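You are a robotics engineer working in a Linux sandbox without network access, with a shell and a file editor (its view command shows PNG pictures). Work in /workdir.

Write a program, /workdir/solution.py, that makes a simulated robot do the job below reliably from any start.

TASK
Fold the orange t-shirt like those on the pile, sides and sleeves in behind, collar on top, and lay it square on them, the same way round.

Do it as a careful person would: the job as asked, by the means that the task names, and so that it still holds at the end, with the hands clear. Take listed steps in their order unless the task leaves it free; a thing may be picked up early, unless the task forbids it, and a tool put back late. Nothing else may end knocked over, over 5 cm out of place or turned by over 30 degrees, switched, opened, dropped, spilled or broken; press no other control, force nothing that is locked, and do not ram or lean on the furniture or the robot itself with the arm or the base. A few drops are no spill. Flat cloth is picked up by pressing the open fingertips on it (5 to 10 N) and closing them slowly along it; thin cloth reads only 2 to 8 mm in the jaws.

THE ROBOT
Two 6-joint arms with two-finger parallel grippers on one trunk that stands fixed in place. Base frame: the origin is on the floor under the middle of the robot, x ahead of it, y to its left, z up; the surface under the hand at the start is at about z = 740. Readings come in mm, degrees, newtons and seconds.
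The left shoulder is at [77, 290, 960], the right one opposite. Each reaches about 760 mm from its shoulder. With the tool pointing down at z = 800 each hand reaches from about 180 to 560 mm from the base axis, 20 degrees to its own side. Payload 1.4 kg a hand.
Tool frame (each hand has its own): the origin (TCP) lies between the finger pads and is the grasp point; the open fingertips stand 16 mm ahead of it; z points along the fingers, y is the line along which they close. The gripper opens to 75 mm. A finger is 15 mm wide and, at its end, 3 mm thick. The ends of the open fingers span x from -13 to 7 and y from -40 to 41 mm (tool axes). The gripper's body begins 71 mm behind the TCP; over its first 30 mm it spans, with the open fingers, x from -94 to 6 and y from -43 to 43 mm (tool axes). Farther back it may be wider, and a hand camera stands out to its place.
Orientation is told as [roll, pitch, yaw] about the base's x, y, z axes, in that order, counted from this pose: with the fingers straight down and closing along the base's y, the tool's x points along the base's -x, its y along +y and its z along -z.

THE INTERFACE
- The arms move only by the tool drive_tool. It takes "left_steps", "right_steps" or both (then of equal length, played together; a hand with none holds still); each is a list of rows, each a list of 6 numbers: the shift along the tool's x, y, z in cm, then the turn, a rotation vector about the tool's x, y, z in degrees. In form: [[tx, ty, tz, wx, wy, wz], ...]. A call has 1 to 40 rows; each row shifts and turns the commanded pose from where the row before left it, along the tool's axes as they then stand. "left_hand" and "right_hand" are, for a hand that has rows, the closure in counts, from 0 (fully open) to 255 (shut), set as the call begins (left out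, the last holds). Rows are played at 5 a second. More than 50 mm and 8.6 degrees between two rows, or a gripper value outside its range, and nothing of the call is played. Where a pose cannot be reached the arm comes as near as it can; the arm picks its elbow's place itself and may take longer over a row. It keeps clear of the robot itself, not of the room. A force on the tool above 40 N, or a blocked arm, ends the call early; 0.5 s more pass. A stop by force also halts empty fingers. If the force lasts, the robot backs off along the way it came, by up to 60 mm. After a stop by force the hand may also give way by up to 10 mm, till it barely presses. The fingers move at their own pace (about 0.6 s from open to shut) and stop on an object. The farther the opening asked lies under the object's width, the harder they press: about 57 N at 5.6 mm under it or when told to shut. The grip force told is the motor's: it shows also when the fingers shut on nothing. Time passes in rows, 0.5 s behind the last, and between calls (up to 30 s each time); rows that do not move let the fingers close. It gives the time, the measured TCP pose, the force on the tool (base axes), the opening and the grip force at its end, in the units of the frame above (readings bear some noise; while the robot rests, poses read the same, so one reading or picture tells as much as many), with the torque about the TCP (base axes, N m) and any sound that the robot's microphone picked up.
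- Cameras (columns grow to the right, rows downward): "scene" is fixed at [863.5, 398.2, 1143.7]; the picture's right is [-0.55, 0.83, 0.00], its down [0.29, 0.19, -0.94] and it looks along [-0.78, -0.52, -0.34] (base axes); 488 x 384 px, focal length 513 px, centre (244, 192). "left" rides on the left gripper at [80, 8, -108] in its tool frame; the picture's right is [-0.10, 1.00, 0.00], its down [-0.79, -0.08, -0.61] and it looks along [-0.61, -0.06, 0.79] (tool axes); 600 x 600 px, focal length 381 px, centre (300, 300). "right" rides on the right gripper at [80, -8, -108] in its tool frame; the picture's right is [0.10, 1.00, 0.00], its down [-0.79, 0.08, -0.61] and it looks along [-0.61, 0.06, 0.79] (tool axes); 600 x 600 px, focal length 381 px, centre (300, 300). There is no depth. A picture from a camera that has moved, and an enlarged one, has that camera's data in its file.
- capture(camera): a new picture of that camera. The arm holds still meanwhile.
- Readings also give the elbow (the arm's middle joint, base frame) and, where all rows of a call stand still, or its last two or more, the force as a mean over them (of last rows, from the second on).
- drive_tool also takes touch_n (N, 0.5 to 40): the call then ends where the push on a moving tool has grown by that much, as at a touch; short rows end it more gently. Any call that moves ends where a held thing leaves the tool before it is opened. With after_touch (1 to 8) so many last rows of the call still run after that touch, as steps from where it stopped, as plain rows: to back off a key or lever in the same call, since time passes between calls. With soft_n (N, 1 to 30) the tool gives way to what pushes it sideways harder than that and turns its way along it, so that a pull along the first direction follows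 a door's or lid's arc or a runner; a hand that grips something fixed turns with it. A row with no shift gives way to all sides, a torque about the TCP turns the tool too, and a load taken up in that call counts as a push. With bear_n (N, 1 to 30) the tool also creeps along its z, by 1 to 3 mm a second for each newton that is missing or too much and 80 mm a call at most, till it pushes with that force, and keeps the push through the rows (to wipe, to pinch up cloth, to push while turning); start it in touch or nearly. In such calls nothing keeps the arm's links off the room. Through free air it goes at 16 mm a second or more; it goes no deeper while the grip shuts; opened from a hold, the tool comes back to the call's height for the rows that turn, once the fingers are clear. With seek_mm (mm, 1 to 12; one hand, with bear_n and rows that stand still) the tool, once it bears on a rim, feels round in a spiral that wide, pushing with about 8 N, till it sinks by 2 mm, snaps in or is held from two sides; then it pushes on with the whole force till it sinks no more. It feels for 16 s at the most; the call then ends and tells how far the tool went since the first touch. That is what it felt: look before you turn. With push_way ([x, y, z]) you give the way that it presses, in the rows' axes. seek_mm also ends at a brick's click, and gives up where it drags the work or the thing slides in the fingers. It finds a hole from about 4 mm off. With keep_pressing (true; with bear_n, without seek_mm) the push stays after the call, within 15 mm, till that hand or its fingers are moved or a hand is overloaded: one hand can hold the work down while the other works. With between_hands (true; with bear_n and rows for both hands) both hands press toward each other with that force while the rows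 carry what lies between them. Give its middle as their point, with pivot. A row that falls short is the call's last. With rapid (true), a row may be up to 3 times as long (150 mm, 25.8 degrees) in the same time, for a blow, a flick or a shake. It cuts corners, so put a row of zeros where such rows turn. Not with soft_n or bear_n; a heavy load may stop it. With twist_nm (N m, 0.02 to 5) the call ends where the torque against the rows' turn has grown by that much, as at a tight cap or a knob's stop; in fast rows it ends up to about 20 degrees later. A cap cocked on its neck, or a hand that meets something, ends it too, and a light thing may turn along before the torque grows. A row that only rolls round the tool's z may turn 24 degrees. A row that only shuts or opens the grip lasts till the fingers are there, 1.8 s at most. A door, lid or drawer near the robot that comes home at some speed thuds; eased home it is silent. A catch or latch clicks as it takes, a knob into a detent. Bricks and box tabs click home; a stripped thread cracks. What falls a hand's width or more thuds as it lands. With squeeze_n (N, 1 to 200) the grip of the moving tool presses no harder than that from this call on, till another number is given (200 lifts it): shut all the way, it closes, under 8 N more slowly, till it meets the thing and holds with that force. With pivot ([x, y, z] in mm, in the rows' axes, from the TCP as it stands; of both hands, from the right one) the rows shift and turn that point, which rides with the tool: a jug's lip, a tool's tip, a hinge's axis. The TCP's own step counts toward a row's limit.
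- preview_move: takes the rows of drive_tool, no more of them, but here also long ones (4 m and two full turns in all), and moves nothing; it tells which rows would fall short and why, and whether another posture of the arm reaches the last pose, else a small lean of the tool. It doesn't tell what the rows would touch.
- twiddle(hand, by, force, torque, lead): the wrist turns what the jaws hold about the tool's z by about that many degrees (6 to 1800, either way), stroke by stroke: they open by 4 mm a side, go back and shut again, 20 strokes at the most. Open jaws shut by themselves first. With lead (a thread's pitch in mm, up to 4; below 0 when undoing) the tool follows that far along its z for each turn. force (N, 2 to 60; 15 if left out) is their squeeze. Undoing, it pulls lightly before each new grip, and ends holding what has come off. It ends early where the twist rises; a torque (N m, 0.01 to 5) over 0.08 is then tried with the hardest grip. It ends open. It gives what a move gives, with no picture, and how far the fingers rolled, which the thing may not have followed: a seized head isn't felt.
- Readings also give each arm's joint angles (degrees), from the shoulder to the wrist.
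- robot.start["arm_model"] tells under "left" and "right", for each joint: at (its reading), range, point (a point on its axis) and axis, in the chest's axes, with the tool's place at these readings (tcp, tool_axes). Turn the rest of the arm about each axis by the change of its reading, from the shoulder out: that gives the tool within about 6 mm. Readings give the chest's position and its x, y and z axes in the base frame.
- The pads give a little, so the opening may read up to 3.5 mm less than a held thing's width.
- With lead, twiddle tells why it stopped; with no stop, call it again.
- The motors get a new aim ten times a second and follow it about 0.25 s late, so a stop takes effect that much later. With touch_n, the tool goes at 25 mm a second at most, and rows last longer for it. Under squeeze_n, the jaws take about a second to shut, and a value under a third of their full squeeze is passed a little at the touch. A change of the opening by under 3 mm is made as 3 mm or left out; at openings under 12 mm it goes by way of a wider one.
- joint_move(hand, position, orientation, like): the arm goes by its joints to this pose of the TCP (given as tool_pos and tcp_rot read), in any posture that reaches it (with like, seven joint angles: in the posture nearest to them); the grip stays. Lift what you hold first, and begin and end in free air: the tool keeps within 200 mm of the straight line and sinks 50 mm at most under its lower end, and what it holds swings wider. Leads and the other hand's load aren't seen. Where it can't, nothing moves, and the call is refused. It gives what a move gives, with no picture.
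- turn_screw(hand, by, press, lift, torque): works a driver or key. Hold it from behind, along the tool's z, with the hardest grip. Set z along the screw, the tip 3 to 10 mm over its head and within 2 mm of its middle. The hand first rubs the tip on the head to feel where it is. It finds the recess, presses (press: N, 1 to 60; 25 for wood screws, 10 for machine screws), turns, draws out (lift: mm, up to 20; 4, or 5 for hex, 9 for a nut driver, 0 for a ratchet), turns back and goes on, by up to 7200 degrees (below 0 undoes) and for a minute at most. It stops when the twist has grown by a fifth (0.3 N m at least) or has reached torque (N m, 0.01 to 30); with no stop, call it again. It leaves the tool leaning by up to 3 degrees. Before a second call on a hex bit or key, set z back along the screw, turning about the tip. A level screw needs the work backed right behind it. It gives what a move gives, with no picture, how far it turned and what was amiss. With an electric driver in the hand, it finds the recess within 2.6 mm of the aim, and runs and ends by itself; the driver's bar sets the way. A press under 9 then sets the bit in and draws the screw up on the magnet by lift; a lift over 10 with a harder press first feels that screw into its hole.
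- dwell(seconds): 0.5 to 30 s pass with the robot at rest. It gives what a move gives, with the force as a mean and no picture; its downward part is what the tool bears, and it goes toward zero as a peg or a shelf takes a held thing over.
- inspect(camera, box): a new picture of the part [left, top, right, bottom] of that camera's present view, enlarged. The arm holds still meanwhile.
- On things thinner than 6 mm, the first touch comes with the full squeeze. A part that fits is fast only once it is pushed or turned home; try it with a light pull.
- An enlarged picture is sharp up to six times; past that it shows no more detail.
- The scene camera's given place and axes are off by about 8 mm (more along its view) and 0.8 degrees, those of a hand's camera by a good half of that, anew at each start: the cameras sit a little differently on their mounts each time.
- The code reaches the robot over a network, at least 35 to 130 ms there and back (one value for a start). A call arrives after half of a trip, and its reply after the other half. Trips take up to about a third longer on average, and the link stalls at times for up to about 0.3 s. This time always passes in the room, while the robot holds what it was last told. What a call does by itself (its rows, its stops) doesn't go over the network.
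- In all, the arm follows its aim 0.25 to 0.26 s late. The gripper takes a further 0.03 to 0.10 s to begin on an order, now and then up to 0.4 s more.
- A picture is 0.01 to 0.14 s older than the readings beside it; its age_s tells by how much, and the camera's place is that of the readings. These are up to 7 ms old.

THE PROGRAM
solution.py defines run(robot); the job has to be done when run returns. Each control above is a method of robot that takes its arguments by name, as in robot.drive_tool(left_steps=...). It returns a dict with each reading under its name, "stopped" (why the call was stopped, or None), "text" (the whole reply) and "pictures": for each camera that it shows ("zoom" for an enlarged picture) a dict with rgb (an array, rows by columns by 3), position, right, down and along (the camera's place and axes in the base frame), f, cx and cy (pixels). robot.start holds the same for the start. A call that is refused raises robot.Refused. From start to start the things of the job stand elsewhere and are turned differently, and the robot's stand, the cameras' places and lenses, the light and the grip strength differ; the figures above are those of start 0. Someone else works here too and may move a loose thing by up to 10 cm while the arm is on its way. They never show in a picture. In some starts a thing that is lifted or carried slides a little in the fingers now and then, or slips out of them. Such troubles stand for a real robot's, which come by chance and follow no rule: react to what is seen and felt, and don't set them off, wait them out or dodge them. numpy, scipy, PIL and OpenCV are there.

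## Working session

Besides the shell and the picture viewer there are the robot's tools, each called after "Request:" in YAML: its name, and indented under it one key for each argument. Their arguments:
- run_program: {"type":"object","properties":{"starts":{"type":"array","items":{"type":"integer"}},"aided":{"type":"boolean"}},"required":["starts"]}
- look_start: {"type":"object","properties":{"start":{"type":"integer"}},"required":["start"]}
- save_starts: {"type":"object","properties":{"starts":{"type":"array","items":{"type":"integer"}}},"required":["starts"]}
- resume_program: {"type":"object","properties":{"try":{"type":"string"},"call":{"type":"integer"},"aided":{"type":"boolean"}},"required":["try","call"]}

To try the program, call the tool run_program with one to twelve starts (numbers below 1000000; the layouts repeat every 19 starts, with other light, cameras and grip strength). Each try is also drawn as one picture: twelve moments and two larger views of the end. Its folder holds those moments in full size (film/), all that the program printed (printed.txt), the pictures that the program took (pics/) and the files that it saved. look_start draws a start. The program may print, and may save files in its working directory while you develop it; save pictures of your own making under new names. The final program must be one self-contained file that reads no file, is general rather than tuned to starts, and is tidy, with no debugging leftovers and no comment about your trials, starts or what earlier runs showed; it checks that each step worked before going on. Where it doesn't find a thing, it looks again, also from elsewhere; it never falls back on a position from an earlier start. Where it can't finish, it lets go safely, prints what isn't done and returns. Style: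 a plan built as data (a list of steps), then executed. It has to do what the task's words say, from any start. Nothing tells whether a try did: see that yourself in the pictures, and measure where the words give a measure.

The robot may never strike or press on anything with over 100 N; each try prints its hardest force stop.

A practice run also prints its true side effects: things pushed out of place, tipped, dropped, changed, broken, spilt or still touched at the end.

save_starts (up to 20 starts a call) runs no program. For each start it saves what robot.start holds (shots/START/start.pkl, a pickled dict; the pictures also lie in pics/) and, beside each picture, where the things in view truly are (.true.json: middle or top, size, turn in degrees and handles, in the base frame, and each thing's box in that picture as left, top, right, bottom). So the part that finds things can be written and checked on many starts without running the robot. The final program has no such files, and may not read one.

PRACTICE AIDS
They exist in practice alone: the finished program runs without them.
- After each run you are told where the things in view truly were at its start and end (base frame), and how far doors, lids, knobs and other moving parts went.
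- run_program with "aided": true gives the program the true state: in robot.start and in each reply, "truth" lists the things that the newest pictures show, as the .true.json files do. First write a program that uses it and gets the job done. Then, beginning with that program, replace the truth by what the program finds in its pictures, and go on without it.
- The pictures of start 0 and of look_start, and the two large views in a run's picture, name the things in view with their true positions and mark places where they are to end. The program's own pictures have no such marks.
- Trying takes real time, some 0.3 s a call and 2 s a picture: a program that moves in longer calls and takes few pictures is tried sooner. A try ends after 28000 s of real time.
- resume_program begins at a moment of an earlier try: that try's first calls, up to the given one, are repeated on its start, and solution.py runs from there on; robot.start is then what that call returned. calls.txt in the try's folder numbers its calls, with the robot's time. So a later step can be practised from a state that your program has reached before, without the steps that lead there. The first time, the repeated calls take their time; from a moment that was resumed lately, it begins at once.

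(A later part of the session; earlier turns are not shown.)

```bash
cd /workdir; cat src/shirt.py src/look.py
```

```text
# ---------------------------------------------------------------- the shirt as seen from above
# Places on a shirt are (down, side): mm from the collar's tips toward the hem, and to the left of its middle.

def mirrored(half):
    half = np.array(half, float)
    return np.vstack([half, half[::-1] * [1, -1]])


OUTLINE = mirrored([[11, 0], [9, 38], [0, 54], [15, 66], [48, 134], [114, 248], [187, 200], [174, 161], [424, 157]])
EYE = np.array([[101.0, 33.0], [131.0, 46.5], [131.0, 18.0]])
PRINT = [EYE, EYE * [1, -1], mirrored([[135, 0], [147, 6.5]]),
         mirrored([[164, 14], [171, 25], [160, 35], [153, 55], [183, 38], [192, 16], [183, 9]])]
PRINT_MIDDLE, MIDDLE = np.array([150.0, 0.0]), np.array([212.0, 0.0])
SHIRT_LENGTH, BODY_SIDE = 424.0, 158.0
STRIP_SIDE, RIM_STEP, PRINT_FOUND = 88.0, 5.0, 0.62


class Frame:
    """A shirt's own axes on the table; the heading points toward its collar."""

    def __init__(self, place, angle, own=(0.0, 0.0)):
        self.angle, self.up, self.left = float(angle), way(angle), across(way(angle))
        self.axes = np.array([-self.up, self.left])
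        self.origin = np.asarray(place, float)[:2] - np.asarray(own) @ self.axes

    def place(self, own):
        return self.origin + np.asarray(own, float) @ self.axes

    def own(self, places):
        return (np.asarray(places)[..., :2] - self.origin) @ self.axes.T

    def carried(self, before, after):
        """This frame, moved along with another."""
        return Frame(after.place(before.own(self.origin)), wrap(self.angle + after.angle - before.angle))


def find_print(ink, chart):
    """The frame in which the chest print matches the dark pixels best, and how well (0 to 1)."""
    def stencil(angle, step):
        patch = Chart((-75 - step / 2,) * 2, (72, 72), step)
        frame = Frame((0, 0), angle, PRINT_MIDDLE)
        return blur(sum(patch.fill(frame.place(shape)) for shape in PRINT), 2.0 / step)

    def best_of(image, high, step, angles):
        found = []
        for angle in angles:
            mark = stencil(angle, step)
            score = 2 * cv2.matchTemplate(image, mark, cv2.TM_CCORR) / (
                cv2.matchTemplate(image ** 2, np.ones_like(mark), cv2.TM_CCORR) + (mark ** 2).sum())
            found.append((score.max(), angle, high - 72 - step * np.array(np.unravel_index(score.argmax(), score.shape))))
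        return max(found, key=lambda one: one[0])

    image, high = np.pad(blur(ink, 2.0 / chart.step), 100), chart.high + 100 * chart.step
    _, angle, place = best_of(image[::3, ::3], high, 3 * chart.step, range(0, 360, 8))
    row, column = np.maximum((high - place - 82) / chart.step, 0).astype(int)
    size = int(168 / chart.step)
    score, angle, place = best_of(image[row:row + size, column:column + size], high - chart.step * np.array([row, column]),
                                  chart.step, angle + np.arange(-7, 7.1, 0.5))
    return Frame(place, wrap(angle), PRINT_MIDDLE), float(score)


def rim_of(mask, chart):
    """Points round a mask's outer edge, evenly spaced, and the outward normal at each."""
    contour = max(cv2.findContours(mask.astype(np.uint8), cv2.RETR_EXTERNAL, cv2.CHAIN_APPROX_NONE)[0], key=len)
    line = ndimage.gaussian_filter1d(chart.place(contour[:, 0]), 3.0 / chart.step, axis=0, mode="wrap")
    length = np.r_[0.0, np.cumsum(norm(np.diff(line, axis=0)))]
    points = np.column_stack([np.interp(np.arange(0, length[-1], RIM_STEP), length, column) for column in line.T])
    return points, -across(unit(np.roll(points, -1, 0) - np.roll(points, 1, 0)))


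def turned(points, angle):
    return points @ np.array([way(angle), across(way(angle))])


def fit_outline(rim, normals, guess, folded):
    """The frame near the guess in which the rim best follows the outline of a flat shirt with those sides folded."""
    chart = chart_around((0, 0), 300)
    shape = chart.fill(Frame((0, 0), 0, MIDDLE).place(OUTLINE))
    for side in folded:
        shape &= side * chart.places()[..., 1] < STRIP_SIDE
    outline, outward_normals = rim_of(shape, chart)
    tree, place, angle = cKDTree(np.c_[rim, 25 * normals]), guess.place(MIDDLE), guess.angle
    for tolerance in (16.0, 12.0, 9.0, 9.0):
        arms = turned(outline, angle)
        gap, nearest = tree.query(np.c_[place + arms, 25 * turned(outward_normals, angle)])
        weight, normal = np.exp(-0.5 * (gap / tolerance) ** 2), normals[nearest]
        slopes = np.c_[normal, np.radians(dot(across(arms), normal))]
        change = np.linalg.solve(slopes.T * weight @ slopes + 3 * np.eye(3),
                                 slopes.T * weight @ dot(rim[nearest] - place - arms, normal))
        place, angle = place + change[:2], angle + change[2]
    return Frame(place, wrap(angle), MIDDLE)


class Cloth:
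    """One patch of orange cloth in a top view."""

    def __init__(self, view, mask, folded=()):
        self.view, self.chart, self.mask = view, view.chart, mask
        self.rim, self.normals = rim_of(mask, self.chart)
        self.middle = self.chart.place(np.argwhere(mask).mean(0)[::-1])
        self.depth = cv2.distanceTransform(mask.astype(np.uint8), cv2.DIST_L2, 5) * self.chart.step
        ink = view.ink & (self.depth > 8)
        self.front_up = ink.sum() * self.chart.step ** 2 > 600
        self.print_frame, self.print_score = find_print(ink, self.chart)
        self.frame = fit_outline(self.rim, self.normals, self.print_frame, folded) if self.print_score > PRINT_FOUND else None

    @property
    def print_offset(self):
        return self.frame.own(self.print_frame.place(PRINT_MIDDLE)) - PRINT_MIDDLE

    def unseen_rim(self):
        return self.rim[~self.chart.read(self.view.seen, self.rim + 8 * self.normals)]

    def inset(self, depth):
        """Points that lie that far inside the rim."""
        return np.vstack([rim_of(part, self.chart)[0] for part in parts_of(self.depth > depth, self.chart, 100)])

    def span(self, frame, axis, at):
        """Where the cloth begins and ends along one axis of a frame, on a line at that value of the other."""
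        own = np.moveaxis(np.meshgrid(np.arange(-330.0, 520.0), at + np.arange(-8, 9, 4)), 0, -1)
        inside = self.chart.read(self.mask, frame.place(own[..., ::-1] if axis else own))
        return np.median([line[on, 0][[0, -1]] if on.any() else [np.nan] * 2 for line, on in zip(own, inside)], 0)

    def ends(self, side):
        return self.span(self.frame, 0, side)

    def edge(self, side, down):
        """How far the cloth reaches out to one side (1 or -1)."""
        return side * self.span(self.frame, 1, down)[int(side > 0)]


def patches_of(view, table):
    """Masks of the patches of cloth on the table, largest first."""
    solid = cv2.morphologyEx(view.cloth.astype(np.uint8), cv2.MORPH_CLOSE, disc(14 / view.chart.step)) > 0
    mask = (view.cloth | solid & ~view.table) & (table.inside(view.chart.places()) > -6)
    return parts_of(cv2.morphologyEx(mask.astype(np.uint8), cv2.MORPH_OPEN, disc(2)), view.chart, 6000)


def sightings(shots, guess, z):
    """The camera's place and the print's frame at that height for each shot that shows it, from the nearest on."""
    found = []
    for shot in sorted(shots, key=lambda shot: norm(shot.position[:2] - guess)):
        view = TopView([shot], chart_around(guess, 220), z)
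        near_cloth = cv2.erode(cv2.dilate(view.cloth.astype(np.uint8), disc(20)), disc(28)) > 0
        frame, score = find_print(view.ink & near_cloth, view.chart)
        if score > PRINT_FOUND:
            found.append((shot.position, frame))
    return found


def locate_print(shots, guess, z):
    """The height near z at which the lines of sight to a print meet, and its frame there (None if none is seen)."""
    found = sightings(shots, guess, z)
    for _ in range(2):
        if len(found) > 1:
            spots = np.array([frame.place(PRINT_MIDDLE) for _, frame in found])
            lenses = np.array([lens for lens, _ in found])
            slants = (lenses[:, :2] - spots) / (lenses[:, 2:] - z)
            slants -= slants.mean(0)
            z -= (slants * spots).sum() / ((slants ** 2).sum() + 0.01)
            found = sightings(shots, guess, z)
    return z, found[0][1] if found else None


class Pile:
    """The folded shirts: a box in the frame of the top one's print."""

    def __init__(self, shots, guess, table, table_z):
        self.bottom = table_z
        self.top, self.frame = locate_print(shots, guess, table_z + 35)
        if self.frame is None:
            raise Trouble("the pile is not to be seen")
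        view, below = (TopView(shots, chart_around(guess, 260), z) for z in (self.top - 4, table_z + 8))
        view.table |= below.table
        view.cloth &= ~view.table
        face = Cloth(view, max(patches_of(view, table), key=lambda mask: view.chart.read(mask, self.frame.place(PRINT_MIDDLE))))
        self.box = np.array([np.mean([face.span(self.frame, 0, side) for side in (-50, 50)], 0),
                             np.mean([face.span(self.frame, 1, down) for down in (60, 120, 180)], 0)])
        if not (np.abs(self.gap(face.rim)).mean() < 7 and self.size.max() < 0.62 * SHIRT_LENGTH):
            raise Trouble("this cloth is not folded")

    def follow(self, shots):
        """Takes note if the shots show that the pile has been shifted."""
        for _, frame in sightings(shots, self.middle, self.top)[:1]:
            shift, turn_by = norm(frame.place(PRINT_MIDDLE) - self.frame.place(PRINT_MIDDLE)), abs(wrap(frame.angle - self.frame.angle))
            if shift < 130 and turn_by < 30 and (shift > 10 or turn_by > 4):
                self.frame = frame

    @property
    def middle(self):
        return self.frame.place(self.box.mean(1))

    @property
    def size(self):
        return np.ptp(self.box, axis=1)

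    def shifted(self, shift):
        other = copy.copy(self)
        other.frame = Frame(self.frame.origin + shift, self.frame.angle)
        return other

    def corners(self, margin):
        level = self.frame.place(grid(*(self.box + [-margin, margin])))
        return np.vstack([at_height(level, self.bottom), at_height(level, self.top)])

    def gap(self, places):
        """How far the places lie outside the pile."""
        out = np.abs(self.frame.own(places) - self.box.mean(1)) - self.size / 2
        return norm(np.maximum(out, 0)) + np.minimum(out.max(-1), 0)

    def floor(self, places):
        return np.where(self.gap(places) < 30, self.top, self.bottom)


# ---------------------------------------------------------------- looking at the table

CAMERA_AXES = np.array([[0.0, -0.79, -0.61], [1.0, 0.0, 0.0], [0.0, -0.61, 0.79]])


def view_quality(hand, joints, spots):
    """How well the hand's camera would see each spot, from 0 to 1."""
    lens, axes = pose_of(hand, joints, LENS)
    rays = spots - lens[:, None]
    v = rays @ (axes @ turn([0, 0, 5.7 * SIDE[hand]]) @ CAMERA_AXES)
    x, y = v[..., 0] / np.maximum(v[..., 2], 1), v[..., 1] / np.maximum(v[..., 2], 1)
    seen = (np.abs(x) < 0.74) & (y > -0.74) & (y < -0.22 + np.maximum(np.abs(x) - 0.42, 0))
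    return seen * (unit(rays)[..., 2] ** 2)


def viewpoint(rig, hand, spots, seen, other):
    """Joint angles from which the hand adds most to what is seen of the spots."""
    chance = np.random.default_rng(0)
    low, high = np.array([-100, -30, 45, 20, 35, -110]), np.array([85, 60, 120, 80, 145, 110])
    joints, now = chance.uniform(low, high, (1200, 6)), rig.joints(hand)
    for scatter in (12.0, 7.0, 4.0, 2.0):
        quality = view_quality(hand, joints, spots)
        tip = pose_of(hand, joints)[0]
        score = (np.maximum(quality, seen) + 0.25 * quality).mean(1) - np.abs(joints - now).max(1) / 1500
        score -= np.maximum(0, rig.table_z + 200 - tip[:, 2]) / 100
        top = np.argsort(-score)[:250]
        gap = np.minimum(arms_gap({hand: joints[top], OTHER[hand]: other}), trunk_gap(hand, joints[top]))
        best = joints[top[np.argsort(np.maximum(0, 70 - gap) / 100 - score[top])[:25]]]
        joints = np.r_[best, np.clip(np.repeat(best, 20, 0) + chance.normal(0, scatter, (500, 6)), low, high)]
    return best[0]


ASIDE = np.array([-5.0, -22.0, 100.0, 78.0, 90.0, 0.0])
OVERLOOK = np.array([40.0, -15.0, 90.0, 80.0, 122.0, -110.0])


def look_at(rig, places):
    """One shot of the places from each hand."""
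    spots = at_height(places, rig.table_z)
    first = min(HANDS, key=lambda hand: abs(distance(hand, spots.mean(0)) - 480))
    goals = {first: viewpoint(rig, first, spots, 0.0, ASIDE)}
    goals[OTHER[first]] = viewpoint(rig, OTHER[first], spots, view_quality(first, goals[first][None], spots), goals[first])
    rig.travel(goals, FULL_OPENING)
    rig.anchor()
    return [shot for shot in map(rig.shoot, HANDS) if shot.trusted]


def around(centre, radius):
    offsets = grid(np.linspace(-1, 1, 9), np.linspace(-1, 1, 9))
    return np.asarray(centre)[:2] + offsets[norm(offsets) < 1.1] * radius


class TopView:
    """Shots joined into one view from straight above, leaving out what a box with the hidden corners covers."""

    def __init__(self, shots, chart, z, hidden=None):
        self.chart = chart
        self.rgb = np.zeros(chart.shape + (3,), np.uint8)
        self.table, self.cloth = np.zeros(chart.shape, bool), np.zeros(chart.shape, bool)
        best = np.zeros(chart.shape, np.float32)
        for shot in shots:
            steep = shot.steepness() * (True if hidden is None else ~shot.silhouette(hidden))
            kinds = np.dstack([*colours(shot.rgb), steep > 0]).astype(np.float32)
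            rgb, steep, kinds = shot.laid_on(chart, z, shot.rgb, steep, kinds)
            inside = kinds[..., 2] > 0.99
            better = inside & (steep > best)
            self.rgb[better], best[better] = rgb[better], steep[better]
            self.cloth |= inside & (kinds[..., 0] > 0.5)
            self.table |= inside & (kinds[..., 1] > 0.5)
        self.cloth &= ~self.table
        self.seen = best > 0
        red, _, blue = cv2.split(blur(self.rgb, 0.8) + 1)
        patch = np.ones((int(36 / chart.step),) * 2, np.uint8)
        self.ink = (self.seen & ~self.table & (red < 0.72 * cv2.morphologyEx(red, cv2.MORPH_CLOSE, patch))
                    & (blue / red > 1.3 * cv2.morphologyEx(blue / red, cv2.MORPH_OPEN, patch)))


def chart_around(centre, radius, step=1.0):
    return Chart(np.asarray(centre) - radius, np.asarray(centre) + radius, step)


def parts_of(mask, chart, least_area):
    """The connected parts of a mask with their holes filled, largest first."""
    contours = cv2.findContours(mask.astype(np.uint8), cv2.RETR_EXTERNAL, cv2.CHAIN_APPROX_NONE)[0]
    return [cv2.fillPoly(np.zeros(mask.shape, np.uint8), [contour], 1) > 0
            for contour in sorted(contours, key=cv2.contourArea, reverse=True)
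            if cv2.contourArea(contour) * chart.step ** 2 > least_area]


class Table:
    """The table top, as far as it has been seen."""

    def __init__(self, shots, z):
        view = TopView(shots, TABLE_CHART, z)
        parts = parts_of(cv2.morphologyEx(view.table.astype(np.uint8), cv2.MORPH_OPEN, disc(4)), TABLE_CHART, 50000)
        if not parts:
            raise Trouble("the table is not to be seen")
        top = cv2.fillPoly(np.zeros(TABLE_CHART.shape, np.uint8), [cv2.convexHull(np.argwhere(parts[0].T))], 1)
        self.depth = (ndimage.distance_transform_edt(top) - ndimage.distance_transform_edt(1 - top)) * TABLE_CHART.step

    def inside(self, places):
        """How far the places lie inside the table's edge."""
        return TABLE_CHART.read(self.depth, places)
```

```bash
cd /workdir; cat src/kin.py src/rig.py; ls dev
```

```text
import collections
import contextlib
import copy
import itertools
import math

import cv2
import numpy as np
from scipy import ndimage
from scipy.spatial import cKDTree
from scipy.spatial.distance import cdist
from scipy.spatial.transform import Rotation

# ---------------------------------------------------------------- geometry (mm, degrees)

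UP = np.array([0.0, 0.0, 1.0])


def norm(v):
    return np.linalg.norm(v, axis=-1)


def unit(v):
    v = np.asarray(v, float)
    return v / np.maximum(norm(v), 1e-9)[..., None]


def dot(a, b):
    return (a * b).sum(-1)


def wrap(angle, period=360.0):
    return (angle + period / 2) % period - period / 2


def heading(v):
    v = np.asarray(v, float)
    return np.degrees(np.arctan2(v[..., 1], v[..., 0]))


def way(angle):
    return np.stack([np.cos(np.radians(angle)), np.sin(np.radians(angle))], -1)


def across(v):
    return np.stack([-v[..., 1], v[..., 0]], -1)


def at_height(xy, z):
    xy = np.asarray(xy, float)[..., :2]
    return np.concatenate([xy, (np.zeros(xy.shape[:-1]) + z)[..., None]], -1)


def turn(vector):
    return Rotation.from_rotvec(np.asarray(vector, float), degrees=True).as_matrix()


def turn_of(matrix):
    return Rotation.from_matrix(matrix).as_rotvec(degrees=True)


def grid(*axes):
    return np.stack(np.meshgrid(*axes, indexing="ij"), -1).reshape(-1, len(axes)).astype(float)


def disc(radius):
    size = 2 * int(round(radius)) + 1
    return cv2.getStructuringElement(cv2.MORPH_ELLIPSE, (size, size))


def blur(image, sigma):
    return cv2.GaussianBlur(np.asarray(image, np.float32), (0, 0), sigma)


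# ---------------------------------------------------------------- the arms

HANDS = ("left", "right")
SIDE = {"left": 1.0, "right": -1.0}
OTHER = {"left": "right", "right": "left"}
BASE = {hand: np.array([60.0, 300.0 * SIDE[hand], 960.0]) for hand in HANDS}
DOWN = np.diag([-1.0, 1.0, -1.0])
LOW = np.array([-148.0, -60.0, 24.0, -88.0, 12.0, -118.0])
HIGH = np.array([173.0, 118.0, 165.0, 88.0, 168.0, 118.0])
UPPER_ARM, FOREARM, FOREARM_KINK, WRIST = 264.0, 252.2, 13.76, 74.0
TCP = np.array([43.9, 0.0, 166.3])            # from the wrist's centre, in tool axes
TIP = TCP + [3.0, 0.0, 16.0]                  # between the fingertips
LENS = TCP + [80.0, 0.0, -108.0]
FULL_OPENING = 75.0


def attitude(yaw, lean, roll=0.0):
    """Tool axes: fingers down, rolled about themselves, leaned forward, then turned by yaw."""
    angles = np.stack(np.broadcast_arrays(yaw, -np.asarray(lean, float), roll), -1)
    matrix = Rotation.from_euler("ZYZ", angles.reshape(-1, 3), degrees=True).as_matrix()
    return (matrix @ DOWN).reshape(angles.shape[:-1] + (3, 3))


def links(hand, joints):
    """Shoulder, elbow, wrist joint, wrist centre and tool axes."""
    side = SIDE[hand]
    q = np.moveaxis(np.radians(joints), -1, 0)[..., None]
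    out = np.concatenate([np.cos(q[0]), -side * np.sin(q[0]), 0 * q[0]], -1)

    def along(angle):
        return np.sin(angle) * out + np.cos(angle) * UP

    pitch = q[1] + q[2] + q[3]
    shoulder = BASE[hand] + 20.0 * out
    elbow = shoulder + UPPER_ARM * along(q[1])
    wrist = elbow + FOREARM * along(q[1] + q[2] - math.radians(FOREARM_KINK))
    swing = side * (q[4] - math.pi / 2)
    z = np.cos(swing) * along(pitch) + np.sin(swing) * np.cross(UP, out)
    back = -along(pitch - math.pi / 2)
    x = np.cos(q[5]) * back - side * np.sin(q[5]) * np.cross(z, back)
    return shoulder, elbow, wrist, wrist + WRIST * along(pitch), np.stack([x, np.cross(z, x), z], -1)


def pose_of(hand, joints, point=TIP):
    *_, centre, axes = links(hand, joints)
    return centre + axes @ point, axes


def joints_for(hand, place, axes, point=TIP):
    """Joint angles for a pose; out of reach the elbow comes out beyond its range."""
    side = SIDE[hand]
    w = place - axes @ point - BASE[hand]
    out = unit(w * [1.0, 1.0, 0.0])
    x, z = axes[..., 0], axes[..., 2]
    pitch = np.arctan2(dot(z, out), z[..., 2]) % (2 * math.pi)
    swing = np.arcsin(np.clip(dot(z, np.cross(UP, out)), -1, 1))
    back = np.cos(pitch)[..., None] * out - np.sin(pitch)[..., None] * UP
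    roll = np.arctan2(dot(np.cross(back, x), z), dot(back, x))
    u, v = dot(w, out) - 20.0 - WRIST * np.sin(pitch), w[..., 2] - WRIST * np.cos(pitch)
    bend = np.arccos(np.clip((u * u + v * v - UPPER_ARM ** 2 - FOREARM ** 2) / (2 * UPPER_ARM * FOREARM), -1, 1))
    lift = np.arctan2(u, v) - np.arctan2(FOREARM * np.sin(bend), UPPER_ARM + FOREARM * np.cos(bend))
    bend = bend + math.radians(FOREARM_KINK)
    return np.degrees(np.stack([-side * np.arctan2(out[..., 1], out[..., 0]), lift, bend, pitch - lift - bend,
                                math.pi / 2 + side * swing, -side * roll], -1))


def slack(joints):
    return np.minimum(joints - LOW, HIGH - joints).min(-1)


HAND_BALLS = np.array([[0, 0, 0, 42], [0, 0, 50, 36], [0, 0, 90, 48], [25, 35, 100, 26], [25, -35, 100, 26],
                       [-25, 35, 100, 26], [-25, -35, 100, 26], [35, 15, 135, 24], [35, -15, 135, 24],
                       [44, 0, 165, 20], [75, 0, 50, 14], [130, 0, 50, 24]], float)
BALL_RADII = np.r_[[42.0] * 4, [40.0] * 4, HAND_BALLS[:, 3]]
WIDE_RADII = BALL_RADII + np.r_[0, 0, 13, 13, 13, 6, 0, 0, 6, [0] * 11]      # with more room at elbow and wrist


def balls(hand, joints):
    """Centres of spheres (BALL_RADII) that wrap the arm, the gripper and its camera."""
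    shoulder, elbow, wrist, centre, axes = links(hand, joints)
    arm = [a + (b - a) * k for a, b in ((shoulder, elbow), (elbow, wrist)) for k in (0.25, 0.5, 0.75, 1.0)]
    tool = centre[..., None, :] + np.einsum("...ij,kj->...ki", axes, HAND_BALLS[:, :3])
    return np.concatenate([np.stack(arm, -2), tool], -2)


def arms_gap(joints):
    a, b = (balls(hand, joints[hand]) for hand in HANDS)
    return (norm(a[..., :, None, :] - b[..., None, :, :]) - WIDE_RADII[:, None] - WIDE_RADII).min((-1, -2))


def trunk_distance(points):
    """Distance from the beam that carries the arms and from the post on it."""
    beam = norm(np.maximum(np.abs(points - [10.0, 0.0, 860.0]) - [135.0, 385.0, 35.0], 0))
    return np.minimum(beam, norm(points[..., :2]) - 45.0)


def trunk_gap(hand, joints):
    return (trunk_distance(balls(hand, joints)) - BALL_RADII)[..., 6:].min(-1)


def outward(hand, place):
    return heading(np.asarray(place)[..., :2] - BASE[hand][:2])


def distance(hand, place):
    return norm(np.asarray(place)[..., :2] - BASE[hand][:2])


# ---------------------------------------------------------------- moving

class Trouble(Exception):
    """A step did not work out; the plan decides how to go on."""


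ROW_TIME, ROW_TURN, TRAVEL_SPEED = 0.2, 7.4, 210.0
FRICTION_LAG = np.array([0.17, 0.55, 0.35, 0.25, 0.35, 0.35])
ARMS_GAP, TRUNK_GAP, FLOOR_GAP = 62.0, 42.0, 9.0
ATTITUDES = grid(np.arange(-180, 180, 15), [-62, -45, -30, -15, 0, 8, 16, 24, 31, 38, 44, 55, 67, 80, 95, 110], [0])
FAR_ATTITUDES = grid([-45, -30, -18, -8, 0, 8, 18, 30, 45], [62, 75, 86, 96, 106], np.arange(-88, 89, 22))
ROLLED_ATTITUDES = grid(np.arange(-180, 180, 15), [-62, -45, 55, 67, 80, 95], [-48, -24, 24, 48])
PINCH_TILT = 44.0                             # lets two hands pinch a hand's width apart
BULKY = np.r_[4:15, 18, 19]                   # the balls from the forearm on, without the fingers


def through(points, pieces=12):
    """A finely drawn polyline through the given points."""
    points = np.asarray(points, float)
    ticks = np.linspace(0, len(points) - 1, (len(points) - 1) * pieces + 1)
    return np.column_stack([np.interp(ticks, np.arange(len(points)), column) for column in points.T])


def rows_of(tracks, speed):
    """Resamples finely drawn joint tracks into rows that all hands play together."""
    span = 0.0
    for hand, track in tracks.items():
        place, axes = pose_of(hand, track, TCP)
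        turned = norm(turn_of(axes[:-1].transpose(0, 2, 1) @ axes[1:]))
        span = np.maximum(span, np.maximum(norm(np.diff(place, axis=0)) / (speed * ROW_TIME), turned / ROW_TURN))
    clock = np.r_[0.0, np.cumsum(span + 1e-6)]
    ticks = np.linspace(0, clock[-1], math.ceil(clock[-1]) + 1)[1:]
    return {hand: np.column_stack([np.interp(ticks, clock, q) for q in track.T]) for hand, track in tracks.items()}


def twists_of(hand, choices, tilt):
    """How far each attitude twists the ridge of cloth in the jaws, with the hand one way round and the other."""
    if not tilt:
        return [np.abs(wrap(choices[:, 0] + flip)) for flip in (0, 180)]
    level, rise = way(tilt - PINCH_TILT)
    wanted = np.array([-SIDE[hand] * level, 0.0, rise]) @ attitude(*choices.T)[..., ::2]
    return [np.degrees(np.arccos(np.clip(wanted @ way(angle), -1, 1))) for angle in (180 - PINCH_TILT, PINCH_TILT - 14)]


def has_room(hand, joints, floor):
    """Whether the arm keeps clear of the trunk and of what lies below it."""
    spheres = balls(hand, joints)[..., BULKY, :]
    return ((spheres[..., 2] - BALL_RADII[BULKY] - floor(spheres)).min(-1) > FLOOR_GAP) & (trunk_gap(hand, joints) > TRUNK_GAP)


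class Postures:
    """The ways in which a hand can reach a waypoint, with their costs for the hand one way round and the other.

    A waypoint is x, y, z, the heading of the ridge of cloth in the jaws, how much that matters, and the fingers'
    wanted tilt along the ridge toward the other hand (0 leaves it free).
    """

    def __init__(self, hand, waypoint, floor):
        ridge, care, tilt = waypoint[3:]
        far = FAR_ATTITUDES[(FAR_ATTITUDES[:, 2] == 0) | (tilt > 0)] + [outward(hand, waypoint) - ridge, 0, 0]
        choices = [ATTITUDES] + [far] * int(distance(hand, waypoint) > 600)
        if tilt > PINCH_TILT:
            choices.append(ROLLED_ATTITUDES[np.min(twists_of(hand, ROLLED_ATTITUDES, tilt), 0) < 20])
        choices = np.vstack(choices)
        joints = joints_for(hand, waypoint[:3], attitude(*(choices + [ridge, 0, 0]).T))
        fits = np.flatnonzero(slack(joints) > 4.0)
        fits = fits[has_room(hand, joints[fits], floor)]
        if not len(fits):
            raise Trouble(f"the {hand} hand cannot reach {np.round(waypoint[:3])}")
        self.joints = joints[fits]
        self.spheres = balls(hand, self.joints)[:, 2:].astype(np.float32)
        strain = 0.1 * (choices[fits, 1] / 45) ** 2 + np.abs(choices[fits, 2]) / 200 + 0.5 / slack(self.joints)
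        self.costs = [strain + care * ((twist / 45) ** 2 + 2000 * (twist > 100)) for twist in twists_of(hand, choices[fits], tilt)]

    def gaps(self, other):
        apart = cdist(self.spheres.reshape(-1, 3), other.spheres.transpose(1, 0, 2).reshape(-1, 3))
        apart = (apart.reshape(self.spheres.shape[:2] + (-1,)) - WIDE_RADII[2:, None]).min(1)
        return (apart.reshape(len(apart), -1, len(other.joints)) - WIDE_RADII[2:, None]).min(1)

    def steps_from(self, other):
        return (cdist(self.joints, other.joints, "sqeuclidean") / 45 ** 2).astype(np.float32)


def plan_tracks(paths, floor, start=None):
    """The cheapest joint tracks along the hands' waypoints that keep the arms apart, and their cost."""
    options = [[Postures(hand, waypoint, floor) for waypoint in path] for hand, path in paths.items()]
    for hand, line in zip(paths if start else (), options):
        line[0].costs = [cost + (norm(line[0].joints - start[hand]) / 20) ** 2 for cost in line[0].costs]
    crowding = [np.maximum(0, ARMS_GAP - both[0].gaps(both[1])) ** 2 / 12 if len(both) == 2 else 0.0
                for both in zip(*options)]
    steps = [[line[k].steps_from(line[k - 1]) for k in range(1, len(line))] for line in options]
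    best = None
    for flips in np.ndindex((2,) * len(paths)):
        totals = []
        for k, both in enumerate(zip(*options)):
            total = totals[-1] if k else 0.0
            if k and len(both) == 1:
                total = (steps[0][k - 1] + total).min(1)
            elif k:
                rows, columns = (np.argsort(total.min(axis))[:40] for axis in (1, 0))
                total = (steps[0][k - 1][:, rows, None] + total[np.ix_(rows, columns)]).min(1)
                total = (total[:, :, None] + steps[1][k - 1].T[columns]).min(1)
            totals.append(total + crowding[k] + sum(np.ix_(*(one.costs[flip] for one, flip in zip(both, flips)))))
        if best is None or totals[-1].min() < best[-1].min():
            best = totals
    if best[-1].min() > 100:
        raise Trouble("the hands would wring the cloth or meet each other")
    picks = []
    for k in reversed(range(len(best))):
        onward = sum(np.ix_(*(line[k][pick] for line, pick in zip(steps, picks[0])))) if picks else 0.0
        picks.insert(0, np.unravel_index((best[k] + onward).argmin(), best[k].shape))
    tracks = {hand: np.array([one.joints[pick[i]] for one, pick in zip(options[i], picks)]) for i, hand in enumerate(paths)}
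    if len(tracks) == 2 and arms_gap({hand: through(track, 3) for hand, track in tracks.items()}).min() < ARMS_GAP - 12:
        raise Trouble("the arms would be in each other's way")
    return tracks, best[-1].min()


class Rig:
    """The robot, moved in calibrated coordinates."""

    def __init__(self, robot):
        self.robot, self.reply = robot, robot.start
        self.calibration = Calibration()
        self.order, self.aim, self.trend, self.adrift = {}, {}, {}, set()
        self.take_readings_as_orders(HANDS)

    @property
    def table_z(self):
        return self.calibration.table_z

    def read_pose(self, hand):
        axes = Rotation.from_euler("xyz", self.reply[hand + "_tcp_rot"], degrees=True).as_matrix() @ DOWN
        return np.array(self.reply[hand + "_tool_pos"], float), axes

    def read_joints(self, hand):
        return joints_for(hand, *self.read_pose(hand), TCP)

    def corrected(self, hand, joints):
        return joints + self.calibration.joint_error(hand, joints)

    def joints(self, hand):
        """The true joint angles that the hand was last sent to."""
        return self.corrected(hand, self.aim[hand])

    def held(self, hands):
        return {hand: self.joints(hand) for hand in hands}

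    def tip(self, hand):
        return pose_of(hand, self.corrected(hand, self.read_joints(hand)))[0]

    def width(self, hand):
        return self.reply[hand + "_gripper_width"]

    def force(self, hand):
        return np.array(self.reply.get(hand + "_mean force", self.reply[hand + "_ft_force"]), float)

    def take_readings_as_orders(self, hands):
        for hand in hands:
            self.order[hand], self.aim[hand], self.trend[hand] = self.read_pose(hand), self.read_joints(hand), np.zeros(6)

    def step_to(self, hand, joints):
        """The row that takes the hand's order to true joint angles, ahead of friction."""
        error = self.calibration.joint_error
        aim = joints - error(hand, joints - error(hand, joints))
        self.trend[hand], self.aim[hand] = np.clip(self.trend[hand] + aim - self.aim[hand], -1, 1), aim
        place, axes = self.order[hand]
        goal = pose_of(hand, np.clip(aim + FRICTION_LAG * self.trend[hand], LOW, HIGH), TCP)
        shift, turned = axes.T @ (goal[0] - place), turn_of(axes.T @ goal[1])
        share = 1 / max(1, norm(shift) / 49.8, norm(turned) / 8.55)
        self.order[hand] = place + axes @ shift * share, axes @ turn(turned * share)
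        return (np.r_[shift / 10, turned] * share).tolist()

    def drive(self, steps, opening=None):
        """Plays rows; False if one of them fell short."""
        options = {}
        for hand, rows in steps.items():
            options[hand + "_steps"] = rows
            if opening is not None:
                options[hand + "_hand"] = int(round(255 * (1 - opening / FULL_OPENING)))
        try:
            self.reply = self.robot.drive_tool(**options)
            fault = self.reply["stopped"]
        except self.robot.Refused as refusal:
            fault = str(refusal)
        short = any("out of reach" in key for key in self.reply)
        if fault or short:
            self.adrift.update(steps)
            self.take_readings_as_orders([hand for hand, rows in steps.items() if fault or np.any(rows)])
        if fault:
            raise Trouble(f"a move was cut short: {fault}")
        return not short

    def anchor(self):
        """After a move was cut short only a whole pose makes the hand's order certain again, since rows tell changes."""
        for hand in sorted(self.adrift):
            place, axes = self.order[hand]
            angles = Rotation.from_matrix(axes @ DOWN).as_euler("xyz", degrees=True)
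            with contextlib.suppress(self.robot.Refused):
                self.reply = self.robot.joint_move(hand=hand, position=place.tolist(), orientation=angles.tolist(),
                                                   like=list(self.reply[hand + "_joint angles"]))
                self.adrift.remove(hand)

    def play(self, rows, opening=None):
        """Drives the hands through rows of joint angles, going on past a row that falls a little short."""
        count, first, shortfalls = len(next(iter(rows.values()))), 0, 0
        while first < count:
            batch = {hand: joints[first:first + 40] for hand, joints in rows.items()}
            if self.drive({hand: [self.step_to(hand, q) for q in batch[hand]] for hand in rows}, opening):
                first += 40
                continue
            shortfalls += 1
            first += 1 + sum(norm(batch[hand] - self.joints(hand)) for hand in rows).argmin()
            if shortfalls > 5:
                raise Trouble("the arms cannot follow their way")

    def follow(self, tracks, speed=TRAVEL_SPEED, opening=None):
        """Drives the hands from where they are along tracks of joint angles."""
        tracks = {hand: through(np.vstack([self.joints(hand), track]), 6) for hand, track in tracks.items()}
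        self.play(rows_of(tracks, speed), opening)

    def travel(self, goals, opening=None):
        """Takes empty hands to joint angles, keeping clear of each other, the trunk and the cloth."""
        now = {hand: self.joints(hand) for hand in HANDS}
        end = {hand: goals.get(hand, now[hand]) for hand in HANDS}
        best = None
        for detours in grid(range(4), range(4)).astype(int):
            tracks, gaps = {}, []
            for hand, detour in zip(HANDS, detours):
                middle = (now[hand] + end[hand]) / 2
                middle += ([0] * 6, [0, -12, -5, 0, 0, 0], [-18, -14, 0, 0, 0, 0], [-40, -25, 5, 0, 0, 0])[detour]
                tracks[hand] = through([now[hand], middle, end[hand]])
                low = (balls(hand, tracks[hand])[..., 2] - BALL_RADII).min(1)
                gaps += [trunk_gap(hand, tracks[hand]), 35.0 + low - min(low[0], low[-1], self.table_z + 110)]
            gaps.append(arms_gap(tracks) - 30.0)
            fault = sum(max(0.0, min(30.0, gap[0], gap[-1]) - gap.min()) for gap in gaps)
            if best is None or fault + detours.sum() < best[0]:
                best = fault + detours.sum(), tracks
            if best[0] < 1:
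                break
        self.play(rows_of(best[1], TRAVEL_SPEED), opening)

    def set_fingers(self, hands, opening):
        self.drive({hand: [[0.0] * 6] for hand in hands}, opening)

    def shot_of(self, hand, picture):
        shot = Shot(hand, picture, self.read_joints(hand))
        shot.hide_balls(balls(OTHER[hand], self.read_joints(OTHER[hand])), BALL_RADII + 8)
        self.calibration.add(shot, self.width(hand) > FULL_OPENING - 1)
        return shot

    def shoot(self, hand):
        return self.shot_of(hand, self.robot.capture(camera=hand)["pictures"][hand])


arm0.py
blk.py
cal1.py
cal2.py
dry.py
e2.py
e3.py
e36.py
e37.py
e4.py
e5.py
ed.py
fake.py
fin.py
folds.sh
harness.py
hooks.py
kin_old.py
last.sh
lg.sh
m0.pkl
m1.pkl
m11.pkl
m15.pkl
m17.pkl
m4.pkl
mk.sh
n0.pkl
n1.pkl
n11.pkl
n15.pkl
n17.pkl
n4.pkl
pk.py
r1.py
r2.py
reach.py
reach2.py
rig_old.py
sheet.py
sk0.py
sk1.py
sk1_v1.py
src_v1
src_v2
src_v3
src_v4
src_v5
src_v6
src_v7
src_v8
src_v9
sum.sh
t1.py
t10.py
t11.py
t12.py
t13.py
t14.py
t15.py
t16.py
t17.py
t18.py
t19.py
t2.py
t20.py
t21.py
t22.py
t23.py
t24.py
t25.py
t3.py
t30.py
t31.py
t32.py
t33.py
t34.py
t35.py
t36.py
t37.py
t38.py
t39.py
t4.py
t5.py
t6.py
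t7.py
t8.py
t9.py
tips.py
u.py
views.py
x1.py
x3.py
x4.py
```

```bash
cd /workdir; cat dev/harness.py dev/hooks.py; cat dev/t38.py dev/t39.py; cat dev/fake.py; cat dev/pk.py; cat dev/sum.sh dev/folds.sh
```

```text
# ---- dev harness
import pickle,time,os,traceback,builtins
np.set_printoptions(suppress=True,linewidth=200,precision=1)
_T0=time.time(); _N=[0]; _TAG=['']; _RIG=[None]
def log(*a):
    with open('log.txt','a') as f: builtins.print(*a,file=f)
def tag(t): _TAG[0]=t; log('##',t)
def stance_of(hand, joints):
    place, axes = pose_of(hand, joints)
    yaw = heading(axes[:, 1]) - 90.0
    yaw = outward(hand, place) + wrap(yaw - outward(hand, place))
    return np.r_[place, yaw, math.degrees(math.atan2(axes[:2, 2] @ way(yaw), -axes[2, 2]))]
class Spy:
    def __init__(s,robot):
        s.r=robot;s.Refused=robot.Refused;s.start=robot.start;s.last=robot.start;s.calls=0;s.tr=None;s.note(s.start)
    def note(s,r):
        for t in r.get('truth') or []:
            if t['name'].startswith('orange'): s.tr=t
    def drive_tool(s,**k):
        r=s.r.drive_tool(**k);s.last=r;s.calls+=1;s.note(r)
        o=f"{s.calls} real {time.time()-_T0:.0f} sim {r['time_s']} {(r['stopped'] or '')[:90]}"
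        for h in HANDS:
            if h+'_steps' in k:
                g=_RIG[0];g.reply=r
                o+=f" | {h[0]}{len(k[h+'_steps'])} {np.round(stance_of(h,g.corrected(h,g.read_joints(h)))).astype(int)} miss {np.round(pose_of(h,g.joints(h))[0]-g.tip(h)).astype(int)} F {g.force(h)} w {g.width(h)}"
        log(o,*[f'{a}={b}' for a,b in k.items() if a[:4] not in('left','righ')],*[f'{a}: {b}' for a,b in r.items() if not a.startswith(('left_','right_','chest')) and 'joints allow' not in a and a not in('stopped','text','time_s','truth','pictures')])
        return r
    def keep(s,r,cam,key):
        s.calls+=1;s.note(r)
        return r
    def capture(s,camera): return s.keep(s.r.capture(camera=camera),camera,camera)
    def inspect(s,camera,box): return s.keep(s.r.inspect(camera=camera,box=box),camera,'zoom')
    def joint_move(s,**k):
        r=s.r.joint_move(**k);s.last=r;s.calls+=1;s.note(r);log(s.calls,'joint_move',r['time_s'],r[k['hand']+'_tool_pos'],k);return r
    def dwell(s,**k):
        r=s.r.dwell(**k);s.last=r;s.calls+=1;s.note(r);return r
_V=[0]
def show(im,name=''):
    cv2.imwrite(f'view_{_V[0]:02d}_{name}.png',im[:,:,::-1]);_V[0]+=1
# ---- dev hooks
START=int(os.getcwd().split('start')[-1].split('_')[0]) if 'start' in os.getcwd() else 0
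VAR=START//19
class _P(pickle.Pickler):
    def persistent_id(s,o):
        if isinstance(o,type) and globals().get(o.__name__) is o and o.__module__==Rig.__module__: return ('cls',o.__name__)
        if isinstance(o,(Spy,Grain)): return ('none',)
class _U(pickle.Unpickler):
    def persistent_load(s,p): return globals()[p[1]] if p[0]=='cls' else None
def dump(o,f):
    import gzip
    with gzip.open(f,'wb',1) as g: _P(g).dump(o)
def undump(f):
    import gzip
    return _U(gzip.open(f)).load()
def save(job):
    r=job.rig.robot;c=job.rig.calibration;keep=[(s.rgb,s.clear) for s in c.shots];rp=job.rig.reply;job.rig.reply={k:v for k,v in rp.items() if k!='pictures'}
    for s in c.shots: s.rgb=None
    dump((job,r.calls,r.tr),f'state_{r.calls:03d}.pkl');job.rig.reply=rp
    for s,k in zip(c.shots,keep): s.rgb=k[0]
def load_state(run,call):
    job,calls,tr=undump(f'/workdir/runs/{run}/state_{call:03d}.pkl');c=job.rig.calibration
    for s in c.shots: s.rgb=cv2.imread(s.file)
    c.grains=[Grain(s,c.table_z) for s in c.shots];return job,calls,tr
def resume(robot,run,call,folded=None):
    job,calls,tr=load_state(run,call);robot=job.rig.robot=Spy(robot);robot.calls=calls;robot.tr=tr;_RIG[0]=job.rig;_JOB[0]=job;job.folded=folded or job.folded;return job
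_JOB=[None]
def hook(cls,name):
    def deco(f):
        old=getattr(cls,name);setattr(cls,name,lambda *a,**k:f(old,*a,**k))
    return deco
@hook(Rig,'shot_of')
def _(old,s,h,p):
    x=old(s,h,p);x.file=os.path.abspath(f'shot_{len(s.calibration.shots):03d}.png');cv2.imwrite(x.file,x.rgb);return x
@hook(Job,'__init__')
def _(old,s,robot):
    old(s,Spy(robot));_RIG[0]=s.rig;_JOB[0]=s
def draw(job,view,frame=None,name=''):
    im=view.rgb.copy();ch=view.chart;t=job.rig.robot.tr
    for p in grid(range(0,1000,100),range(-800,800,100)): cv2.drawMarker(im,tuple(ch.pixel(p).astype(int).tolist()),(0,0,255) if p[0]==500 and p[1]==0 else (0,0,0),0,8,2)
    if frame is not None: cv2.polylines(im,[ch.pixel(frame.place(OUTLINE)).astype(np.int32)],True,(0,0,255),1)
    if job.pile: cv2.polylines(im,[ch.pixel(job.pile.corners(0)[[0,1,3,2]]).astype(np.int32)],True,(255,255,0),1)
    if t:
        for i,p in enumerate(t['own_corners']+[t['neck']]): cv2.putText(im,'hHsSn'[i],tuple((ch.pixel(p)+[-5,5]).astype(int).tolist()),0,.6,(255,255,255),2)
    show(im,f'{job.rig.robot.calls}{name}')
@hook(Job,'look')
def _(old,s,*a):
    old(s,*a);c=s.shirt;t=s.rig.robot.tr or {}
    log('LOOK',s.rig.robot.calls,_TAG[0][2:8],'mid',*((c.frame.place(MIDDLE),round(c.frame.angle)) if c.frame else (c.middle,)),'front',int(c.front_up),'print',round(c.print_score,2),'open',t.get('lies_open'),'top',t.get('top_z'),'held',s.edges_held[-1:],'band',int(s.band_is_flat()),
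        *(['\n  ends',*[c.ends(b).round() for b in(-68,-54,0,54,68)],'edges',*[c.span(c.frame,1,a).round() for a in range(60,410,80)],'pr',c.frame.own(c.print_frame.place(PRINT_MIDDLE))] if c.frame else []))
    draw(s,c.view,c.frame,_TAG[0][2:8]);save(s)
@hook(Job,'survey')
def _(old,s):
    try: old(s)
    finally:
        p=s.pile
        if p: log('PILE',p.middle,p.frame.angle,p.box.ravel(),round(p.top,1),'table',round(s.z,1),'WORK',*((s.work_place.place(MIDDLE),s.work_place.angle) if s.work_place else ()))
        if not s.shirt: save(s)
@hook(Carry,'pick_up')
def _(old,s,rig,*op):
    log('CARRY cost',round(float(s.cost),1),s.pinches)
    for i in s.marks: log('   ',*[np.round(stance_of(h,t[i])).astype(int) for h,t in s.tracks.items()])
    old(s,rig,*op);log('PICKED',[rig.width(h) for h in s.tracks])
def peek(rig,cams=('scene',)):
    for c in cams: show(rig.robot.capture(camera=c)['pictures'][c]['rgb'],'p'+c[0])
def final_view(job):
    draw(job,TopView(job.final,chart_around(job.pile.middle,200,.5),job.pile.top+12),None,'final');log('FINAL',job.rig.robot.tr)
def print(*a,**k): builtins.print(*a,**k);a and str(a[0]).startswith(('Trouble','Not done','The shirt')) and log('TROUBLE',*a,*[traceback.format_exc() for e in a if isinstance(e,Exception) and not isinstance(e,Trouble)])
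def go(job,limit=9,until=None,secs=1e9):
    for _ in range(limit):
        left=list(itertools.takewhile(lambda step: not step.is_done(job), PLAN[::-1]))[::-1]
        if not left or left[0].action is until: return True
        name=left[0].action.__name__
        if time.time()-_T0>secs+{'fold_second_side':120,'draw_pile_nearer':300,'fold_and_lay':400,'push_pile_back':600}.get(name,0): return
        tag(f"  {name.replace('fold_','').ljust(6,'_')} real {time.time()-_T0:.0f}")
        job.attempt(getattr(Job,name))
_la=look_at
_SH=[]
def look_at(rig,places):
    r=_la(rig,places);_SH.extend(r);return r
@hook(Job,'faults')
def _(old,s):
    _SH.clear();r=old(s);shots=list(_SH)
    p=s.pile;h,f=locate_print(shots,p.middle,p.top+30);v=TopView(shots,chart_around(p.middle,260),p.top+18);rim=rim_of(patches_of(v,s.table)[0],v.chart)[0];o=p.frame.own(rim)
    log('PACKET',round(max(r),2),'rise',round(h-p.top),*((p.frame.own(f.place(PRINT_MIDDLE))-PRINT_MIDDLE,wrap(f.angle-p.frame.angle)) if f else ()),'out',round(p.gap(rim).max()),'collar/right',p.box[:,0]-o.min(0),'fold/left',o.max(0)-p.box[:,1])
    s.final=shots;final_view(s);save(s);return r
RUN=int(os.path.basename(os.getcwd())[:3]) if 'start' in os.getcwd() else 0
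_ps=press_and_shut
def press_and_shut(rig,goals,opening):
    _ps(rig,goals,opening);log('PINCH',opening,*[f'{h[0]}{rig.width(h)}' for h in goals])

def plog(s,w): log('PILEAT',w,s.pile.middle,round(s.pile.frame.angle,1),'margin',round(laying_margin(s.pile)),'off',s.pile.middle-(s.pile_as_found or s.pile).middle)
@hook(Job,'draw_pile')
def _(old,s,g):
    log('GOAL',g.middle);old(s,g);plog(s,'drawn');draw(s,TopView(_SH[-2:],chart_around(s.pile.middle,200,1),s.pile.top-10),None,'slid');save(s)
@hook(Job,'push_pile_back')
def _(old,s):
    try: old(s)
    finally: plog(s,'pushed');draw(s,TopView(_SH[-2:],chart_around(s.pile.middle,200,1),s.pile.top-10+20*s.on_pile),None,'slid');save(s)
from fake import *
import sys
t,p=scene_of(11);n=way(-45);e=way(45)
for a in map(int,sys.argv[1:]):
  for s in (200,240,280,320,360,400):
    f=Frame(e*s+n*400,a,MIDDLE);d=(f.place(grid([20,410],[-85,85]))@n).min()-259;f=Frame(e*s+n*(400-d+2),a,MIDDLE)
    H=fold_hands(a);s1=first_side(a);rim=f.place(grid(range(0,425,30),[-85,0,85]));q=handy_place(p,t,rim)
    st=half_fold_way({h:f.place([224,54*SIDE[h]]) for h in HANDS},740);ln=lambda f,s:fold_places(f,[[45,76*s],[400,76*s]],H)
    c=lambda *a:cost(*a)[:14]
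    print(a,s,fr(f),'x1',c(side_fold_way(*ln(f,s1),740),p.floor),'x2',c(side_fold_way(*ln(f,-s1),740,(1.06,.76)),p.floor),'x3',c(st,q.floor),c(st+laying_way(st[-1][4],q),q.floor),'park',q.middle.round(),'gap',q.gap(rim).min().round(),'margin',round(laying_margin(q)),flush=True)
from fake import *
import fake,sys
ob=fake.best_frames;R=[]
def bf(*a): r=ob(*a);R[:]=r;return r
fake.best_frames=bf
for k in map(int,sys.argv[1:]):
  t,p=scene_of(k);find_work_place(t,p);p=place_aside(p,t)
  for c,f in R[:12]:
    H=fold_hands(f.angle);s1=first_side(f.angle)
    st=half_fold_way({h:f.place([220,55*SIDE[h]]) for h in HANDS},740);ln=lambda f,s:fold_places(f,[[45,76*s],[400,76*s]],H)
    print(k,fr(f),round(c,1),'x2',cost(side_fold_way(*ln(f,-s1),740),p.floor)[:14],'x3',cost(st,p.floor)[:14],t.inside(f.place(grid([0,424],[-85,85]))))
# offline: work places for all layouts
import os;os.chdir('/tmp')
exec(open('/workdir/solution.py').read());log=print
L={0:(463,-353,1,215),2:(513,-203,1,265),3:(463,-253,1,215),6:(463,-203,1,215),9:(513,-303,1,265),10:(463,-303,1,215),16:(513,-253,1,265),1:(789,-134,46,204),17:(718,-205,46,104),15:(612,113,46,259),11:(148,-577,-44,259)}
def scene_of(k):
    x,y,a,e=L[k];p=Pile.__new__(Pile);p.frame=Frame((x,y),a,(112,0));p.box=np.array([[0,225.],[-92,92]]);p.top,p.bottom=776,740
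    t=Table.__new__(Table);t.depth=TABLE_CHART.places()@way(a-1)-e;return t,p
def tile(ims,C,name='a'):
    ims=list(ims);H=max(i.shape[0] for i in ims);W=max(i.shape[1] for i in ims)
    ims=[cv2.copyMakeBorder(i if i.ndim==3 else np.dstack([i]*3),0,H-i.shape[0]+2,0,W-i.shape[1]+2,cv2.BORDER_CONSTANT) for i in ims]
    while len(ims)%C: ims.append(ims[0]*0)
    cv2.imwrite(f'/workdir/pics/{name}.png',np.vstack([np.hstack(ims[i:i+C]) for i in range(0,len(ims),C)])[:,:,::-1])
def fr(f): return f'{f.place(MIDDLE).round().astype(int)}@{f.angle:.0f}'
def cost(*a):
    try: c=Carry(*a);return f'{c.cost:.0f}'+'s'*(len(c.pinches)-1)
    except Trouble as e: return f'<{e}>'
if __name__=='__main__':
  for k in L:
    t,p=scene_of(k);t0=time.time()
    try: f=find_work_place(t,p)
    except Trouble as e: print(k,e);continue
    print(k,'work',fr(f),round(time.time()-t0,1),end=' ');H=fold_hands(f.angle)
    pl={h:f.place([220,56*SIDE[h]]) for h in HANDS};st=half_fold_way(pl,740);s1=first_side(f.angle)
    ln=lambda f,s:fold_places(f,[[45,76*s],[400,76*s]],H)
    print('x2',cost(side_fold_way(*ln(f,-s1),740),p.floor),'x3',cost(st,p.floor),cost(st+laying_way(st[-1][4],p),p.floor))
    tp=turning_place(t,p,s1);print('   turn',fr(tp))
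    for tw in(0,1):
        for w,nh in((250,None),(450,None),(260,H)):
            g=spreading_places(t,p,w,tw,nh)[0];sw=[station(abreast(np.array([430,50]),90,w),1205)]+spreading_way(g,w,740)
            print('    ',['away','toward'][tw],w,fr(g),cost(sw,p.floor,90,HANDS,{h:joints_for(h,np.array([430,50+SIDE[h]*w/2,1205]),attitude(0,55)) for h in HANDS}),*(['x1']+[cost(carried_fold_way(*ln(a,s),*ln(b,s),740,248+abs(76*s)),p.floor)[:45] for a,b,s in([(g,f,s1)] if tw else [(g,tp,1.66*s1),(tp,f,s1)])] if nh else []),end='')
        print()
# usage: pk.py RUN -> true packet corners in the pile's frame
import sys,glob,re,numpy as np
P={0:(463,-353,1),5:(463,-353,1),7:(463,-353,1),8:(463,-353,1),1:(789,-134,46),4:(789,-134,46),2:(513,-203,1),3:(463,-253,1),6:(463,-203,1),12:(463,-203,1),13:(463,-203,1),9:(513,-303,1),18:(513,-303,1),10:(463,-303,1),14:(463,-303,1),11:(148,-577,-44),15:(612,113,46),16:(513,-253,1),17:(718,-205,46)}
for d in sorted(glob.glob(f'/workdir/runs/{sys.argv[1]}*')):
    s=int(d.split('start')[-1]);x,y,a=P[s%19];a=np.radians(a);R=np.array([[np.cos(a),np.sin(a)],[-np.sin(a),np.cos(a)]]);f=lambda p:np.round((np.array(p)[...,:2]-[x,y])@R.T).astype(int)
    pk=''
    for l in open(d+'/log.txt'):
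        if l.startswith('PACKET'): pk=re.sub(r' +',' ',l[7:].strip())
        if l.startswith('FINAL {'):
            t=eval(l[6:]);c=f(t['corners']);c=c[np.argsort(np.arctan2(c[:,1],c[:,0]))]
            print(d[14:17],s,'corners',*[f'{u},{v}' for u,v in c],'neck',*f(t['neck']),'mid',*f(t['centre']),'top',int(t['top_z']),'open',t['lies_open'],'|',pk[:int(sys.argv[2]) if len(sys.argv)>2 else 45])
# usage: sum.sh RUN  -> short log of each try
cd /workdir; for d in $(ls -d runs/$1* | sort -t t -k3 -n); do echo "=== $d"; grep -h "${2:-^LOOK\|^PILE\|^TROUBLE\|^PICKED\|^FINAL}" $d/log.txt | cut -c1-${W:-170}; done
cd /workdir; for d in $(ls -d runs/$1* | sort -t t -k3 -n); do echo == $d; grep -h -A1 "^LOOK [0-9]* \(first\|second\)" $d/log.txt | grep -v '^--' | paste - - | sed 's/front.*open//; s/top.*band/b/; s/\. / /g; s/\.\]/]/g; s/  */ /g; s/\[ /[/g; s/LOOK //; s/ mid//' | cut -c1-220;  grep -h '^TROUBLE\|^PACKET' $d/log.txt | sed 's/\. / /g; s/\.\]/]/g; s/  */ /g; s/\[ /[/g'; grep -A70 "^##   and_lay" $d/log.txt | grep PICKED; done
```

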